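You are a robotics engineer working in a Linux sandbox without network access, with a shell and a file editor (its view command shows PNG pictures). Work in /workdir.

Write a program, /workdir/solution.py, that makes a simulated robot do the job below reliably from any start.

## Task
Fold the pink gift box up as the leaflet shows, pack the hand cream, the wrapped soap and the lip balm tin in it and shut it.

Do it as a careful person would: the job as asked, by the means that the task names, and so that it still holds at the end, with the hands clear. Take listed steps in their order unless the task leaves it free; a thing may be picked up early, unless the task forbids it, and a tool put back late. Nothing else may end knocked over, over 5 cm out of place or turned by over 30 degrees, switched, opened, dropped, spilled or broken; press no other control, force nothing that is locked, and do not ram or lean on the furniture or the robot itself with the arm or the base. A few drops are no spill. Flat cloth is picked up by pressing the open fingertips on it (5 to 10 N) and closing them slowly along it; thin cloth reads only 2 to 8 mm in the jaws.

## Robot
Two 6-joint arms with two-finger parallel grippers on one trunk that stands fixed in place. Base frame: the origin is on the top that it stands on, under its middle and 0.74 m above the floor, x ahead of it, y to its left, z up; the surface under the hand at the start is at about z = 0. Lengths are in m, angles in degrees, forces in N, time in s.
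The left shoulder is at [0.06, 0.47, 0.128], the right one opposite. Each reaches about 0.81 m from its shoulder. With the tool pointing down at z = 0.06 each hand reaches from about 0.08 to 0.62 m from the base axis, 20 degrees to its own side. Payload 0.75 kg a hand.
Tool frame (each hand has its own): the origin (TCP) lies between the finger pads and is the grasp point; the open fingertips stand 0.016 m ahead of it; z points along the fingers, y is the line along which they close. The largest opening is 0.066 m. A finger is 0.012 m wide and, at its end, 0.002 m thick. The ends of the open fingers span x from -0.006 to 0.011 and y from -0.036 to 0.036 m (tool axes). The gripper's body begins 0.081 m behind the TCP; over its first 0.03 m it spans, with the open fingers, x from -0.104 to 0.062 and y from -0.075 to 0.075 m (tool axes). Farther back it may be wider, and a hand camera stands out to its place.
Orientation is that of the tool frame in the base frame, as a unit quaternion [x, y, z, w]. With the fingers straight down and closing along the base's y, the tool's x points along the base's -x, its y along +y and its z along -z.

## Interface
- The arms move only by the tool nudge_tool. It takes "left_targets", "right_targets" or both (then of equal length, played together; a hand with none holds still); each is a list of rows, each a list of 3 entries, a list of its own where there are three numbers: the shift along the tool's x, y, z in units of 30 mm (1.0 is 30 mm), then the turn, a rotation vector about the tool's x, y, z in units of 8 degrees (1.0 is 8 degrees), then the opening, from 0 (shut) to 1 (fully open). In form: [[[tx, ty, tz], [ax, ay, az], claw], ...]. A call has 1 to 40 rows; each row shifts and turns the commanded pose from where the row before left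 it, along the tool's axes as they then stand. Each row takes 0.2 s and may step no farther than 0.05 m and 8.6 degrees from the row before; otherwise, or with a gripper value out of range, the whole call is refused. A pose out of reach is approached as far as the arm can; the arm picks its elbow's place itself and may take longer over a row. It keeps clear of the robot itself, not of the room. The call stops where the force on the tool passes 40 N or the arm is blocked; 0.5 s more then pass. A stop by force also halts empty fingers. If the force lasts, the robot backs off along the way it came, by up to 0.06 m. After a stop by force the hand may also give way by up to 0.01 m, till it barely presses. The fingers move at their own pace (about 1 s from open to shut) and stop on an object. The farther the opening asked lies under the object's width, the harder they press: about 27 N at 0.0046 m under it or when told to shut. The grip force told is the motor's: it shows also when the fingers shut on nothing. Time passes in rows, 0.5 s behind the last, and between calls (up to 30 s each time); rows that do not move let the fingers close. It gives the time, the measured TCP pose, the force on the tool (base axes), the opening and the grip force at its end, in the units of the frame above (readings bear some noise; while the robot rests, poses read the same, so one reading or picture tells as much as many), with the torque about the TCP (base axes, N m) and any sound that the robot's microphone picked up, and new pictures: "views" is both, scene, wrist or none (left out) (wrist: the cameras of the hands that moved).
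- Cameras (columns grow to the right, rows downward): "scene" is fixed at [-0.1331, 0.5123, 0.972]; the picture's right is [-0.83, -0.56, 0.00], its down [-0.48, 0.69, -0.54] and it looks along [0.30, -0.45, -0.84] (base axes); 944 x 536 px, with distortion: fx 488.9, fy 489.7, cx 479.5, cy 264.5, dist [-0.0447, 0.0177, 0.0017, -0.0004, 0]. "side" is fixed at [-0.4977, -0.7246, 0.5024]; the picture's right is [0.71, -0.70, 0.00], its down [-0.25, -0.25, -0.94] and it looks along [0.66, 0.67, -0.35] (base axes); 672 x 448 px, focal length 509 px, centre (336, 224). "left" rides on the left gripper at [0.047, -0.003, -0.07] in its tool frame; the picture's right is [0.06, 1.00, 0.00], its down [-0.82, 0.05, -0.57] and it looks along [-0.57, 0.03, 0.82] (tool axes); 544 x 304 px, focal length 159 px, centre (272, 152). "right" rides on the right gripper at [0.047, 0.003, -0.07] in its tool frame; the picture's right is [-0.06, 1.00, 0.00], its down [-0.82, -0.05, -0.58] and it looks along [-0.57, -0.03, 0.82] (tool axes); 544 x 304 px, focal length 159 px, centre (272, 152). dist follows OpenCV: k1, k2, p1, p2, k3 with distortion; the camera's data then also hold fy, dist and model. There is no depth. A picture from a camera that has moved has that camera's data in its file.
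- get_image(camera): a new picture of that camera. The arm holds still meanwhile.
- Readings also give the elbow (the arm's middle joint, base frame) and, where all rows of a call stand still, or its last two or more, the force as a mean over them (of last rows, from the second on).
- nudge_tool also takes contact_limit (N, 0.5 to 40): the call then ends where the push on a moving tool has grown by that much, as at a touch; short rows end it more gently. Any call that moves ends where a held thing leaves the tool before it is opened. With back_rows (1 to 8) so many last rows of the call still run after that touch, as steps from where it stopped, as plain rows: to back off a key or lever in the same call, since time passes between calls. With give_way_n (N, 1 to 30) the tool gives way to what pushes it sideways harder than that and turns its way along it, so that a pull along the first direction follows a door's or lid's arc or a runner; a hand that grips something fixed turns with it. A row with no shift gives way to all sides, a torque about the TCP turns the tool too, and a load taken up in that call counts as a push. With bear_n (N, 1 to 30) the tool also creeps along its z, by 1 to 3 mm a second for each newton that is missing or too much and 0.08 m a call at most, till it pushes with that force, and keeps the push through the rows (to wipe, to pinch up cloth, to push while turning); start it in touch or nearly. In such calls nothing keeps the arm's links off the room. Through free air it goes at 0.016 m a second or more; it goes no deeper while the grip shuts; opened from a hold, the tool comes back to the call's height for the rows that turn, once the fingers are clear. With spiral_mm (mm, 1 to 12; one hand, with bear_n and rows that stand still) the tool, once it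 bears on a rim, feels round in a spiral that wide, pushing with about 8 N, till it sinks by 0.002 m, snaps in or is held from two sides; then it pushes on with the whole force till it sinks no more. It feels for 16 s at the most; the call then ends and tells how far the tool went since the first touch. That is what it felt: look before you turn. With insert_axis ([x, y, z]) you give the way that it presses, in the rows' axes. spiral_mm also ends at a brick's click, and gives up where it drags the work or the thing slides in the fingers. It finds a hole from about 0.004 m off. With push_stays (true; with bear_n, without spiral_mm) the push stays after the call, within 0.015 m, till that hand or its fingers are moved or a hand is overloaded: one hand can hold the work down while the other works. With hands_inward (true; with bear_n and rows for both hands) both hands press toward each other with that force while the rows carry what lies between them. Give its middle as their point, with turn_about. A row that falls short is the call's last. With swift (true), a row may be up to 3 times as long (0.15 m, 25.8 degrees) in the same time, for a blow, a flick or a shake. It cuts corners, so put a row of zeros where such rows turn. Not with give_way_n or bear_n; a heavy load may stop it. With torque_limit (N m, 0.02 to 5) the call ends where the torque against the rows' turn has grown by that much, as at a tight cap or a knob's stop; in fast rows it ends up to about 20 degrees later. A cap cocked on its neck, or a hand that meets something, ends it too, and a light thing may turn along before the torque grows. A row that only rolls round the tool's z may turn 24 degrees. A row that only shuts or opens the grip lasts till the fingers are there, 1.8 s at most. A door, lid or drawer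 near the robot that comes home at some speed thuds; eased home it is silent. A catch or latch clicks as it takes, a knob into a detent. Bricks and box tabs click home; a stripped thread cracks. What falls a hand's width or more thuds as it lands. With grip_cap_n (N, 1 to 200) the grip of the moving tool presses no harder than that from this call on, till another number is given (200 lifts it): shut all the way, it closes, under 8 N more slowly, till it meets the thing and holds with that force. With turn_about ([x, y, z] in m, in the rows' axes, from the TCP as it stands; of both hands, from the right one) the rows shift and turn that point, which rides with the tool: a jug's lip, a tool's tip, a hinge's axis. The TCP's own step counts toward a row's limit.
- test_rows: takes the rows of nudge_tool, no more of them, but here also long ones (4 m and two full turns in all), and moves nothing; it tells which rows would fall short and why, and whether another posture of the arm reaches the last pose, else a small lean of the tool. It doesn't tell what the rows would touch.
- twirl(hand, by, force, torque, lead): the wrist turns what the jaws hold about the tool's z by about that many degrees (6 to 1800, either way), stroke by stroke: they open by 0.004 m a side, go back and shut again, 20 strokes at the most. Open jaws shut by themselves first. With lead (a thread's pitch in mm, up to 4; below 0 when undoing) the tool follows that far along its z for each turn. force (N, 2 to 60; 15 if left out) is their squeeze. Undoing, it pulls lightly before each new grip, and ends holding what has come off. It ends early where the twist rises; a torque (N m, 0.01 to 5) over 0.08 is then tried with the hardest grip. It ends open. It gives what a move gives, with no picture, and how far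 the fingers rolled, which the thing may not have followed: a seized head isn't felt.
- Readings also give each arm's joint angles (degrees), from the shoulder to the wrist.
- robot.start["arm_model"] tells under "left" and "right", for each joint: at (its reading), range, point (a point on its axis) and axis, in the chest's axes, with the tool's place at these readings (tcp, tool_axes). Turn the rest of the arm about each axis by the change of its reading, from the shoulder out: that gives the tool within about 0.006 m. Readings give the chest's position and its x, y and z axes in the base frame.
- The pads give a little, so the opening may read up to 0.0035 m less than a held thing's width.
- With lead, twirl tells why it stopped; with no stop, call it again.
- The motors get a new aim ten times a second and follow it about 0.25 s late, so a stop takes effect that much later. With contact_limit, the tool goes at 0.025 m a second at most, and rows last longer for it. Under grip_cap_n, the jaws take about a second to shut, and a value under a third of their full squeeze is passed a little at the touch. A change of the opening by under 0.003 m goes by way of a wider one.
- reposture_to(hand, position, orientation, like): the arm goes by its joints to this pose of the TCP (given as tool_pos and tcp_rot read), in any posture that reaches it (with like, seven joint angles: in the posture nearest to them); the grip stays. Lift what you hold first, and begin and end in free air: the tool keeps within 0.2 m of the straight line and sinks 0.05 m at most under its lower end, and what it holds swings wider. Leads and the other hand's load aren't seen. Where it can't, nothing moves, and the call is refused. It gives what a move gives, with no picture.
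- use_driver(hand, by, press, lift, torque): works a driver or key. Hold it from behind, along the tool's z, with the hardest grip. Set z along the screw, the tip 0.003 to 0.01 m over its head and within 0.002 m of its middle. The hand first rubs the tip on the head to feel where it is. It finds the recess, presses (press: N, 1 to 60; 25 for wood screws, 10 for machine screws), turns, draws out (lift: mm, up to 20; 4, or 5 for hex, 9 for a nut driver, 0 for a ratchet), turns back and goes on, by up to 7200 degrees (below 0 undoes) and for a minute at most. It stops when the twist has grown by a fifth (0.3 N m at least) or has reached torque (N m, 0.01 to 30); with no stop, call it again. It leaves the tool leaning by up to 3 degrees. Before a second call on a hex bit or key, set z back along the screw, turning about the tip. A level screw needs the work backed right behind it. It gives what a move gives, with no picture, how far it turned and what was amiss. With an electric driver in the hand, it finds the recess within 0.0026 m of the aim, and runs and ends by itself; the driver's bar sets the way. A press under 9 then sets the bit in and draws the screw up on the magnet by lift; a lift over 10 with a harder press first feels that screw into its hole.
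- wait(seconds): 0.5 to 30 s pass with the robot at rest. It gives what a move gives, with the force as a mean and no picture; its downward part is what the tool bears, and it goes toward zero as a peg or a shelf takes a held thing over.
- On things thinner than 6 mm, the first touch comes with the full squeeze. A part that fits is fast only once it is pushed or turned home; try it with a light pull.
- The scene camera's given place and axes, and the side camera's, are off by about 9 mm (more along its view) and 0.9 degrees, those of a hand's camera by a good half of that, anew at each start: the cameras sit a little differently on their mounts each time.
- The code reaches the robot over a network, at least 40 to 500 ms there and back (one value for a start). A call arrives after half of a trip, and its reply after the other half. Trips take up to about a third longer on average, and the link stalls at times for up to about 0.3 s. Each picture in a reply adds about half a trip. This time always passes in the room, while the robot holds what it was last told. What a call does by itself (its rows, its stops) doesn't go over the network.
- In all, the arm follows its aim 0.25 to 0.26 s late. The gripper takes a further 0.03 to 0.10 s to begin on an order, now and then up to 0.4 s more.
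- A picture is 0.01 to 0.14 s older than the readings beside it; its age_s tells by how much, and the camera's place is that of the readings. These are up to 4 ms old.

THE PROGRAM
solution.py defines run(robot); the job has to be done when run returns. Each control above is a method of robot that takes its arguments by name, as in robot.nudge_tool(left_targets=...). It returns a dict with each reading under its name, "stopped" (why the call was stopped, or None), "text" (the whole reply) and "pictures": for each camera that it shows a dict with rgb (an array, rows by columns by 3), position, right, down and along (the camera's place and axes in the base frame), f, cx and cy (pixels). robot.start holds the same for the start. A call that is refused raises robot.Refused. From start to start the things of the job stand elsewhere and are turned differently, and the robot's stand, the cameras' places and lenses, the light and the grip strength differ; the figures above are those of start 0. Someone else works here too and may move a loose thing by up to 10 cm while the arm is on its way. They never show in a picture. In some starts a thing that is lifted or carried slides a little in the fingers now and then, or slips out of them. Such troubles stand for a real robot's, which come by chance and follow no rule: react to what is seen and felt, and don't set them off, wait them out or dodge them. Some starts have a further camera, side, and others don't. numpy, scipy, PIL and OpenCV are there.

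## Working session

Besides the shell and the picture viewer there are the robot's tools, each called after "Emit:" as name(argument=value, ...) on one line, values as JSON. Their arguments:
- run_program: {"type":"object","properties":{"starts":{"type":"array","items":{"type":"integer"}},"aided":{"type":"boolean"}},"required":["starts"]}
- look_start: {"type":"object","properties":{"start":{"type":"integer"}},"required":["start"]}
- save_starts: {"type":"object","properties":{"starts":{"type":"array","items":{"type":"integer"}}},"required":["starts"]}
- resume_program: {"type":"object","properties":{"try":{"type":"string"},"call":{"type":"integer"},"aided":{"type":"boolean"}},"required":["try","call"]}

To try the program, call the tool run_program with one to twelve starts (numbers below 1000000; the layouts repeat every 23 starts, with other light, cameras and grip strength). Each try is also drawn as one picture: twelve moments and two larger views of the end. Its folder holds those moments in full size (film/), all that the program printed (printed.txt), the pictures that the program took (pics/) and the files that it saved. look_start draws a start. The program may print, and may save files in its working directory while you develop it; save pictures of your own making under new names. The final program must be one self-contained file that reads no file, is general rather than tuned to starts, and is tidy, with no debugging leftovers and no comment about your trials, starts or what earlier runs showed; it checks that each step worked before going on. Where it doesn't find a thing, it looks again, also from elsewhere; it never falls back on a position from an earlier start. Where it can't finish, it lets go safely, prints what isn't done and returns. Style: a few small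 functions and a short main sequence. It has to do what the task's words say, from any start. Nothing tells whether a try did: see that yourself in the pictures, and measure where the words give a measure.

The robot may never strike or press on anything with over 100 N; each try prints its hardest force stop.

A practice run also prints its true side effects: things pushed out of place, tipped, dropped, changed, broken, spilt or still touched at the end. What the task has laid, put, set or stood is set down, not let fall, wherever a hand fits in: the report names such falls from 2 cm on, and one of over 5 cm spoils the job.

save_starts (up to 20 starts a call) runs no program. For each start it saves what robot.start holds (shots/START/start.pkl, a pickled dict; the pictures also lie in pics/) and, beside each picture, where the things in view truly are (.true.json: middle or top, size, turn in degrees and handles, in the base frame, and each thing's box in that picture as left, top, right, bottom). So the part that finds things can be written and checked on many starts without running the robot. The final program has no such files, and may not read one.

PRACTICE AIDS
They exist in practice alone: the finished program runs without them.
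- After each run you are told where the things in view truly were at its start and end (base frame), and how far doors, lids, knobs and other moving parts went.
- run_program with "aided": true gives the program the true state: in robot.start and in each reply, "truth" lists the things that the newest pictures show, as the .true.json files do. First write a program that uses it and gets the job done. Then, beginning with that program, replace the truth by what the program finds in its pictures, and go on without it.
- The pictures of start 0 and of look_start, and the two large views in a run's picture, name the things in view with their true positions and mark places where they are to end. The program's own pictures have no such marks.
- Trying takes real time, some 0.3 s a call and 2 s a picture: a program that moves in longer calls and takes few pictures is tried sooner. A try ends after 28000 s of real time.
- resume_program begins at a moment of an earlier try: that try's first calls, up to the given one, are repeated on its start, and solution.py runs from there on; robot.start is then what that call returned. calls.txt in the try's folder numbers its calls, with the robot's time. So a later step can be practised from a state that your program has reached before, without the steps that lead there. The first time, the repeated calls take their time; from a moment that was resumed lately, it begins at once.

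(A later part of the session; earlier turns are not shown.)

View /workdir/t.png

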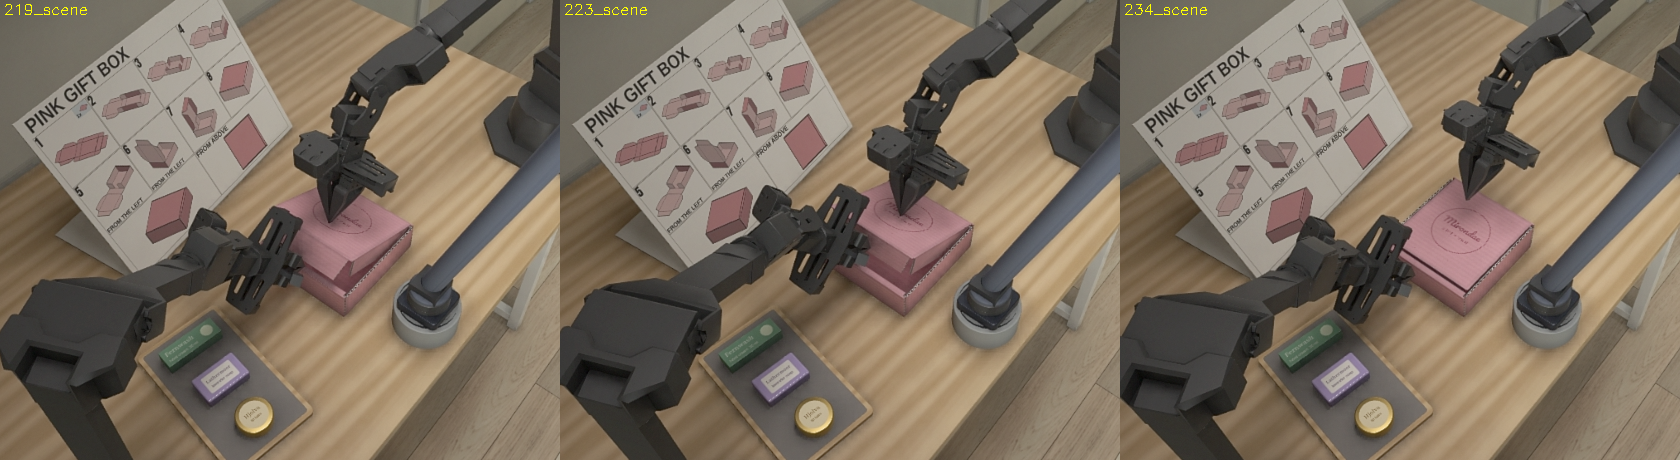

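```bash
cd /workdir && cp dev/j0.py dev/j0_good.py && python - <<'E'
import cv2,numpy as np
ims=[]
for i in range(23):
    a=cv2.resize(cv2.imread(f'shots/{i}/pics/000_scene.png'),(390,221),interpolation=cv2.INTER_AREA); cv2.putText(a,str(i),(3,18),0,0.7,(0,255,255),2); ims.append(a)
ims+=[a*0]*2
cv2.imwrite('t.png',np.vstack([np.hstack(ims[i:i+5]) for i in range(0,25,5)]))
E
cat dev/vis0.py dev/an2.py; python -c "
import pickle
s=pickle.load(open('/workdir/shots/5/start.pkl','rb'))
for c,p in s['pictures'].items(): print(c,{k:v for k,v in p.items() if k!='rgb'})"
```

```text
import pickle,sys,numpy as np,cv2
from scipy.spatial.transform import Rotation as Rot
from scipy.optimize import least_squares
from scipy.ndimage import map_coordinates
A=np.array
np.set_printoptions(precision=1,suppress=True,linewidth=200)
half=[(0,-196.5),(29,-196.5),(30,-200),(61,-200),(62,-196.5),(76.5,-196.5),(80,-146),(85,-145.5),(121,-145.5),(131.3,-126),(131.3,-85),(132.7,-85),(132.7,82),(131.3,82),(131.3,120.5),(121,139.5),(85,139.5),(88,146),(98,154),(110,171),(120,188.5),(120,276),(78,293),(72,299),(60.5,342),(0,342)]
poly=A(half+[(-x,y) for x,y in half[::-1]],float)
def samples():
    P=[];N=[]
    for a,b in zip(poly,np.roll(poly,-1,0)):
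        l=np.linalg.norm(b-a)
        if l<9: continue
        t=(b-a)/l
        for s in np.arange(2.5,l-2,4): P.append([*(a+t*s),3]); N.append([t[1],-t[0],0])
    return A(P)/1000,A(N)
PTS,NRM=samples()
def pinkness(rgb):
    a=cv2.GaussianBlur(rgb.astype(np.float32),(0,0),0.7)+4
    return np.log(a[...,2]/a[...,1])+0.25*np.log(a[...,0]/a[...,1]), a
def proj(c,Rc,pc,P):
    d=(P-pc)@Rc; z=np.maximum(d[...,2:],1e-3)
    return d[...,:2]/z*c['f']+[c['cx']-0.5,c['cy']-0.5]
def fit(c,Rc,pc):
    k,a=pinkness(c['rgb'])
    ok=cv2.erode(np.uint8((a[...,0]>1.17*a[...,1])&(a[...,0]>60)),np.ones((3,3)))
    ok=cv2.erode(cv2.morphologyEx(np.uint8((a[...,0]>1.12*a[...,1])&(a[...,0]>60)),cv2.MORPH_CLOSE,np.ones((5,5))),np.ones((5,5))).astype(float)
    for rad in (20,14,8,4,3,2):
        u=proj(c,Rc,pc,PTS); T=np.cross(NRM,[0,0,1]); t=proj(c,Rc,pc,PTS+T*1e-3)-u; o=proj(c,Rc,pc,PTS+NRM*1e-3)-u
        n=np.c_[t[:,1],-t[:,0]]; n/=np.linalg.norm(n,axis=1)[:,None]+1e-9; n*=np.sign((n*o).sum(1))[:,None]
        s=np.arange(-rad,rad+0.01,0.1 if rad<4 else 0.5); U=u[:,None]+n[:,None]*s[:,None]
        g=lambda im,U,order=1:map_coordinates(im,[U[...,1],U[...,0]],order=order,cval=0)
        G=(g(k,U-n[:,None]*1.2,3)-g(k,U+n[:,None]*1.2,3))*(g(ok,U)>0.5)*(U>3).all(-1)*(U<[541,301]).all(-1)
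        j=G.argmax(1); good=(G.max(1)>0.15)&(((PTS-pc)@Rc)[:,2]>0.02)
        M=U[np.arange(len(j)),j][good]; nn=n[good]; P=PTS[good]
        f=lambda x:((proj(c,Rot.from_rotvec(x[:3]).as_matrix()@Rc,pc+x[3:]*0.2,P)-M)*nn).sum(1)
        if good.sum()<30: return None
        r=least_squares(f,np.zeros(6),loss='cauchy',f_scale=rad/6)
        Rc=Rot.from_rotvec(r.x[:3]).as_matrix()@Rc; pc=pc+r.x[3:]*0.2
    return Rc,pc,good.sum(),np.median(abs(r.fun)),P,M,nn
if __name__=='__main__':
    st,LOG=pickle.load(open(sys.argv[1],'rb')); out=[]
    for i,(n,p,R,r) in enumerate(LOG):
        if n not in r['pictures']: continue
        c=r['pictures'][n]; b=[t for t in r['truth'] if t['name'].endswith('inside')]
        if not b: continue
        b=b[0]; Rb=Rot.from_euler('z',b['yaw'],degrees=True).as_matrix(); pb=A(b['top'])*[1,1,0]
        Rc=Rb.T@np.c_[c['right'],c['down'],c['along']]; pc=Rb.T@(c['position']-pb)
        o=fit(c,Rc,pc)
        if o is None: continue
        Rm=Rot.from_quat(r[n+'_tcp_rot']).as_matrix(); tip=Rb.T@(A(r[n+'_tool_pos'])+Rm@[0,0,0.016]-pb)
        tt=o[0]@Rc.T@(tip-pc)+o[1]
        out.append((n,r[n+'_joint angles'],A(r[n+'_tool_pos']),Rm,{k:v for k,v in c.items() if k!='rgb'},Rb,pb,o))
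        if len(out)%2: print(i,n,o[2],round(o[3],2),'dtip',Rb@(tt-tip)*1000,'drot(tool)',np.degrees(Rm.T@Rb@Rot.from_matrix(o[0]@Rc.T).as_rotvec()),r[n+'_joint angles'],b['top'][:2])
    pickle.dump(out,open(sys.argv[1]+'.fit','wb'))
import sys; sys.path.insert(0,'dev')
from vis0 import *
def rv(a,t): return Rot.from_rotvec(A(a,float)*t).as_matrix()
AX=A([[0,0,1],[0,1,0],[0,1,0],[1,0,0],[0,1,0],[1,0,0]],float)
LK=A([[0,0,0],[0.05955,0,0.3],[0.2,0,0],[0.1,0,0],[0.1047,0,0],[0.095,0,0]])
END=A([[0,0,1],[0,1,0],[-1,0,0]],float)
def toq(n,j):
    q=np.radians(A(j)[[0,1,3,4,5,6]]-[0,0,90,0,0,0])
    return q*([-1,1,1,-1,1,-1] if n=='left' else 1)
def fk(n,q):
    p=A([0.06,0.47 if n=='left' else -0.47,0.128]); R=np.eye(3); P=[];W=[]
    for i in range(6):
        P.append(p);W.append(R@AX[i]); R=R@rv(AX[i],q[i]); p=p+R@LK[i]
    return p,R@END,A(P),A(W)
def grav(P,W,p):
    ms=[(1,0.8,(P[1]+P[2])/2),(2,0.8,(P[2]+P[4])/2),(4,0.9,P[4]*0.6+p*0.4)]
    return A([sum(m*np.cross(c-P[i],[0,0,-9.8])@W[i] for k,m,c in ms if k>=i) for i in range(6)])
if __name__=='__main__':
  for f in sys.argv[1:]:
    D=pickle.load(open(f+'.fit','rb'))
    e=A([fk(d[0],toq(d[0],d[1]))[0]-d[2] for d in D]); print('fk',e.mean(0)*1000,e.std(0)*1000)
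    keys=sorted({tuple(d[6]) for d in D})
    K=[]
    for d in D:
        p,R,P,W=fk(d[0],toq(d[0],d[1])); K.append((P,W,grav(P,W,p)))
    for mode in (0,1,2,3):
        def res(x,full=False):
            out=[]
            for d,(P,W,g) in zip(D,K):
                n,j,p,R,c,Rb,pb,o=d; y=x[:24] if n=='left' else x[24:48]; b=x[48:].reshape(-1,3)[keys.index(tuple(pb))]
                dq=y[6:12]*(mode>0)+y[12:18]*g*(mode>1)/3+y[18:24]*np.tanh(g*10)*(mode>2)
                dq=np.radians(dq); w=dq@W; dp=dq@np.cross(W,p-P)
                Rc=np.c_[c['right'],c['down'],c['along']]; Rm=rv(np.radians(y[:3]),1)@R.T@Rc; pm=R.T@(c['position']-p)+y[3:6]/1000
                Rb2=rv([0,0,1],np.radians(b[2]))@Rb; pb2=pb+[b[0]/1000,b[1]/1000,0]
                Rt=Rb2@o[0]@Rm.T; pt=Rb2@o[1]+pb2-Rt@pm
                out.append(np.r_[(pt-p-dp)*1000,3*np.degrees(Rot.from_matrix(Rt@R.T).as_rotvec()-w)])
            if full: return A(out)
            return np.r_[np.ravel(out),x[:48]*np.tile(np.r_[[.3]*3,[.1]*3,[.7]*6,[1]*12],2),x[48:]*3]
        r=least_squares(res,np.zeros(48+3*len(keys)),loss='soft_l1',max_nfev=8)
        E=res(r.x,True); print(mode,'res',np.median(abs(E),0)*1.48,E.std(0))
        for y in (r.x[:24],r.x[24:48]): print('   mount',y[:6],'off',y[6:12],'comp',y[12:18],'lash',y[18:24])
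scene {'position': array([-0.2439,  0.5043,  0.8968]), 'right': array([-0.7811, -0.6244,  0.    ]), 'down': array([-0.4992,  0.6244, -0.6007]), 'along': array([ 0.3751, -0.4692, -0.7994]), 'f': 691.1, 'cx': 479.5, 'cy': 264.5, 'fy': 692.3, 'dist': array([-0.0447,  0.0177,  0.0017, -0.0004,  0.    ]), 'model': 'radial', 'age_s': 0.107}
right {'position': array([0.2429, 0.0121, 0.2758]), 'right': array([ 0.0603,  0.9982, -0.0115]), 'down': array([ 0.8209, -0.043 ,  0.5695]), 'along': array([ 0.568 , -0.0437, -0.8219]), 'f': 159.3, 'cx': 272.0, 'cy': 152.0, 'age_s': 0.036}
left {'position': array([0.2745, 0.4771, 0.3178]), 'right': array([-0.0579,  0.9983,  0.0028]), 'down': array([0.8213, 0.0461, 0.5687]), 'along': array([ 0.5677,  0.0352, -0.8225]), 'f': 159.3, 'cx': 272.0, 'cy': 152.0, 'age_s': 0.043}
side {'position': array([ 0.2854, -0.8885,  0.3302]), 'right': array([0.9905, 0.1372, 0.    ]), 'down': array([ 0.0418, -0.3015, -0.9526]), 'along': array([-0.1307,  0.9435, -0.3044]), 'f': 576.3, 'cx': 336.0, 'cy': 224.0, 'age_s': 0.078}
```

View /workdir/t.png

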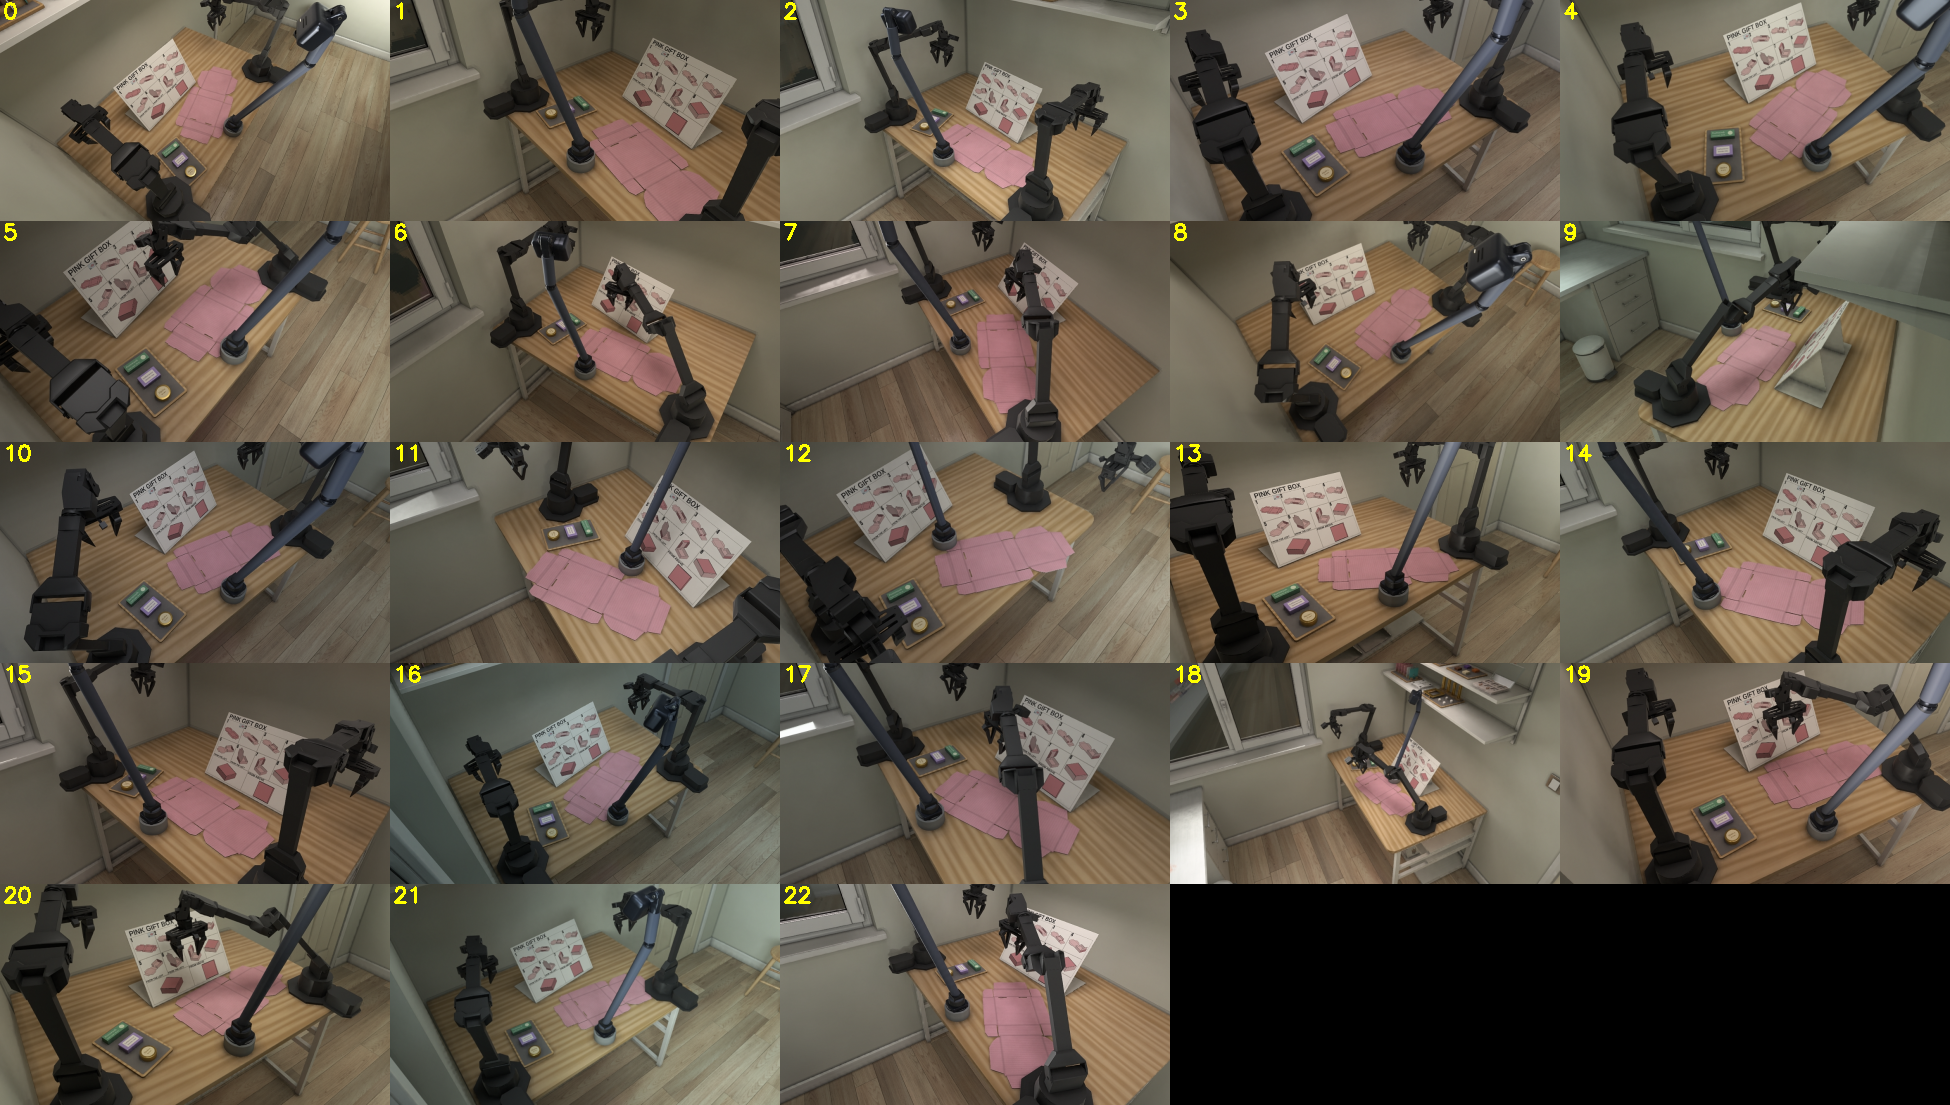

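```bash
cd /workdir; ls; ls dev src; cat mk.sh; cat src/a_arm.py
```

```text
dev
dry.py
leaf.py
lg.sh
lst.py
lst2.py
m0.png
m1.png
mk.sh
mont.py
pics
runs
shots
solution.py
src
start0
t.png
dev:
an1.py
an2.py
an3.py
an4.py
e1.py
e1_full.py
e2.py
e3.py
e4.py
e5.py
e6.py
ed.py
h.py
j0.py
j0_good.py
j0_old.py
kin0.py
lay.py
lay2.py
lib0.py
lib1.py
mean.npy
outline.py
plot.py
state
vis0.py

src:
a_arm.py
#!/bin/sh
cd /workdir; mkdir -p dev/state; for d in $(ls -d runs/*/state 2>/dev/null|tail -3); do cp $d/* dev/state/; done
cat src/a_arm.py dev/h.py dev/j0.py dev/e1.py > solution.py
"""Folds the pink gift box as its leaflet shows, packs the three gifts and shuts it.

Lengths are in mm, angles in degrees and forces in N.
"""
import re

import cv2
import numpy as np
from scipy.spatial.transform import Rotation

X, Y, Z = np.eye(3)


class Failed(Exception):
    """A step did not work."""


class Stopped(Failed):
    """The robot cut a move short."""


def vec(*values):
    return np.array(values, float)


def unit(v):
    return np.asarray(v, float) / np.linalg.norm(v)


def sin(angle):
    return np.sin(np.radians(angle))


def cos(angle):
    return np.cos(np.radians(angle))


def rot(axis, angle):
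    """The matrix of a turn about a unit axis."""
    k = np.array([[0, -axis[2], axis[1]], [axis[2], 0, -axis[0]], [-axis[1], axis[0], 0]])
    return np.eye(3) + sin(angle) * k + (1 - cos(angle)) * k @ k


# ---------------------------------------------------------------- the arms

SHOULDER = {"left": vec(60, 470, 128), "right": vec(60, -470, 128)}
JOINT_AXES = (Z, Y, Y, X, Y, X)
LINKS = (0 * X, vec(59.55, 0, 300), 200 * X, 100 * X, 104.7 * X, 95 * X)
FLANGE = np.column_stack([-Z, Y, X])
JOINT_RANGE = vec((-172, -60, -86, -172, 8, -172), (172, 68, 86, 172, 124, 172))
STIFFNESS = vec(2400, 7400, 4400, 1900, 1900, 600)  # N mm a degree
FINGERTIPS = vec(2.5, 0, 16)  # midway between them, in the tool's axes
WIDEST = 66


def chain(side, q):
    """TCP, tool axes, and a point on each joint's axis with that axis."""
    p, axes, points, hinges = SHOULDER[side], np.eye(3), [], []
    for axis, link, angle in zip(JOINT_AXES, LINKS, q):
        points.append(p)
        hinges.append(axes @ axis)
        axes = axes @ rot(axis, angle)
        p = p + axes @ link
    return p, axes @ FLANGE, np.array(points), np.array(hinges)


def joints_for(side, p, axes):
    """The joint angles, elbow up, that give this TCP and these tool axes."""
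    w = p - 199.7 * axes[:, 2] - SHOULDER[side]
    out, span, upper = np.hypot(w[0], w[1]), np.linalg.norm(w), np.linalg.norm(LINKS[1])
    rise = np.arctan2(w[2], out) + np.arccos(min(1, (upper**2 + span**2 - 300**2) / (2 * upper * span)))
    fore = np.degrees(np.arctan2(w[2] - upper * np.sin(rise), out - upper * np.cos(rise)))
    waist = np.degrees(np.arctan2(w[1], w[0]))
    shoulder = np.degrees(np.arctan2(300, 59.55) - rise)
    m = (rot(Z, waist) @ rot(Y, -fore)).T @ axes @ FLANGE.T
    wrist = np.degrees([np.arctan2(m[1, 0], -m[2, 0]), np.arccos(m[0, 0]), np.arctan2(m[0, 1], m[0, 2])])
    return vec(waist, shoulder, -fore - shoulder, *wrist)


def friction_band(side, q):
    """By how much the command has to lead each joint to move it backward and forward."""
    p, _, points, hinges = chain(side, q)
    moment = 0.8 * points[2] + 1.5 * points[4] + 0.5 * p - 2.8 * points[0]
    load = abs(np.cross(hinges[1], moment)[2]) * 0.00981
    return (vec(-0.17, -0.5 - 0.198 * load, -0.73, -0.2, -0.22, -0.2),
            vec(0.15, 0.5 - 0.072 * load, 0.07, 0.15, 0.22, 0.2))


class Pose:
    """A hand's aim: the point between its fingertips, its axes, its opening and the force it exerts."""

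    def __init__(self, tips, axes, gap, force=(0, 0, 0)):
        self.tips, self.axes, self.gap, self.force = vec(*tips), axes, gap, vec(*force)

    def toward(self, other, part):
        turn = Rotation.from_matrix(self.axes.T @ other.axes).as_rotvec()
        return Pose(self.tips + part * (other.tips - self.tips),
                    self.axes @ Rotation.from_rotvec(part * turn).as_matrix(),
                    self.gap + part * (other.gap - self.gap),
                    self.force + part * (other.force - self.force))

    def steps_to(self, other, pace):
        turn = np.degrees(Rotation.from_matrix(self.axes.T @ other.axes).magnitude())
        return int(np.ceil(max(np.linalg.norm(other.tips - self.tips) / pace, turn / min(7, pace),
                               abs(other.gap - self.gap) / 12, np.linalg.norm(other.force - self.force) / 4, 1)))

    def shifted(self, by):
        return Pose(self.tips + by, self.axes, self.gap)

    def half_turned(self):
        return Pose(self.tips, self.axes * vec(-1, -1, 1), self.gap, self.force)


class Arm:
    """Turns aims into rows for nudge_tool, allowing for the joints' offsets, friction and softness."""

    def __init__(self, side, reply):
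        self.side, self.offsets, self.room_behind = side, np.zeros(6), 300
        self.read(reply)
        self.restart(min(self.width, WIDEST))

    def read(self, reply):
        self.tcp = 1000 * vec(*reply[self.side + "_tool_pos"])
        self.axes = Rotation.from_quat(reply[self.side + "_tcp_rot"]).as_matrix()
        self.q = joints_for(self.side, self.tcp, self.axes)
        self.width = 1000 * reply[self.side + "_grip_width"]
        self.force = vec(*reply[self.side + "_wrist_force"])

    def actual(self):
        p, axes = chain(self.side, self.q + self.offsets)[:2]
        return Pose(p + axes @ FINGERTIPS, axes, self.width)

    def restart(self, gap):
        """Take the measured pose for the commanded one, as the robot does after a stop."""
        self.sent, self.wanted, self.lead = (self.tcp, self.axes), self.q, np.zeros(6)
        self.aim = self.actual()
        self.aim.gap = gap

    def settle(self):
        """Take the height at which a pressing hand has come to rest for its aim, and tell the difference."""
        rise = self.actual().tips[2] - self.aim.tips[2]
        self.aim = Pose(self.aim.tips + rise * Z, self.aim.axes, self.aim.gap, self.aim.force)
        self.wanted = self.joints(self.aim)
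        return rise

    def joints(self, pose):
        return joints_for(self.side, pose.tips - pose.axes @ FINGERTIPS, pose.axes) - self.offsets

    def reaches(self, pose):
        """Whether the joints allow the pose, with the elbow clear of what stands behind the arm."""
        q = self.joints(pose)
        elbow_back = 300 * sin(-q[1]) * abs(sin(q[0]))
        return bool(np.all(q > JOINT_RANGE[0]) and np.all(q < JOINT_RANGE[1]) and elbow_back < self.room_behind)

    def command(self, pose):
        """The TCP and axes to command next so that the hand comes to this pose."""
        q = self.joints(pose)
        back, forth = friction_band(self.side, q)
        _, _, points, hinges = chain(self.side, q)
        q += np.cross(hinges, pose.tips - points) @ pose.force / STIFFNESS
        self.lead = np.clip(self.lead + (q - self.wanted) * (forth - back) / 0.25, back, forth)
        self.wanted, self.aim = q, pose
        return chain(self.side, q + self.lead)[:2]

    def rows_needed(self, command):
        turn = np.degrees(Rotation.from_matrix(self.sent[1].T @ command[1]).magnitude())
        return int(max(np.linalg.norm(command[0] - self.sent[0]) // 48, turn // 8.4)) + 1

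    def rows(self, command, count):
        (p, axes), self.sent = self.sent, command
        turn = Rotation.from_matrix(axes.T @ command[1]).as_rotvec() / count
        claw = float(np.clip(self.aim.gap / WIDEST, 0, 1))
        return [[((axes @ Rotation.from_rotvec(i * turn).as_matrix()).T @ (command[0] - p) / count / 30).tolist(),
                 (np.degrees(turn) / 8).tolist(), claw] for i in range(count)]


class Arms:
    """Both arms, moved singly or together."""

    def __init__(self, robot):
        self.robot, self.reply = robot, robot.start
        self.left, self.right = Arm("left", robot.start), Arm("right", robot.start)

    def anchor(self, arm):
        """Give an arm in free air a commanded pose that is known, as rows only add to it."""
        self.reply = self.robot.reposture_to(hand=arm.side, position=(arm.sent[0] / 1000).tolist(),
                                             orientation=Rotation.from_matrix(arm.sent[1]).as_quat().tolist())
        arm.read(self.reply)

    def move(self, ways, pace=10):
        """Lead each arm of ways through its list of poses, by at most pace mm a row."""
        for arm, way in ways.items():
            for pose in way:
                if not arm.reaches(pose):
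                    raise Failed(f"the {arm.side} hand can't reach {pose.tips.round()} with joints {arm.joints(pose).round()}")
        steps, starts = [], [arm.aim for arm in ways]
        for goals in zip(*ways.values()):
            count = max(start.steps_to(goal, pace) for start, goal in zip(starts, goals))
            steps += [{arm: start.toward(goal, (i + 1) / count) for arm, start, goal in zip(ways, starts, goals)}
                      for i in range(count)]
            starts = goals
        self.heard = ""
        while steps:
            steps = steps[self.play(steps):]

    def play(self, steps):
        """Send as many of the steps as one call takes, and tell how many were done."""
        rows, step_of_row = {arm: [] for arm in steps[0]}, []
        for done, step in enumerate(steps, 1):
            commands = {arm: arm.command(pose) for arm, pose in step.items()}
            count = max(arm.rows_needed(command) for arm, command in commands.items())
            for arm, command in commands.items():
                rows[arm] += arm.rows(command, count)
            step_of_row += [done] * count
            if len(step_of_row) > 35:
                break
        self.reply = self.robot.nudge_tool(**{arm.side + "_targets": some for arm, some in rows.items()})
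        self.heard += self.reply["text"]
        cut = self.reply["stopped"] or ("out of reach" in self.reply["text"] and "a pose was out of reach")
        for arm in (self.left, self.right):
            arm.read(self.reply)
            if cut:
                arm.restart(arm.aim.gap)
        if cut and "left the tool" in cut:
            row = re.search(r"row (\d+)", cut)
            return step_of_row[int(row[1]) - 1] if row else done
        if cut:
            raise Stopped(cut)
        return done
```

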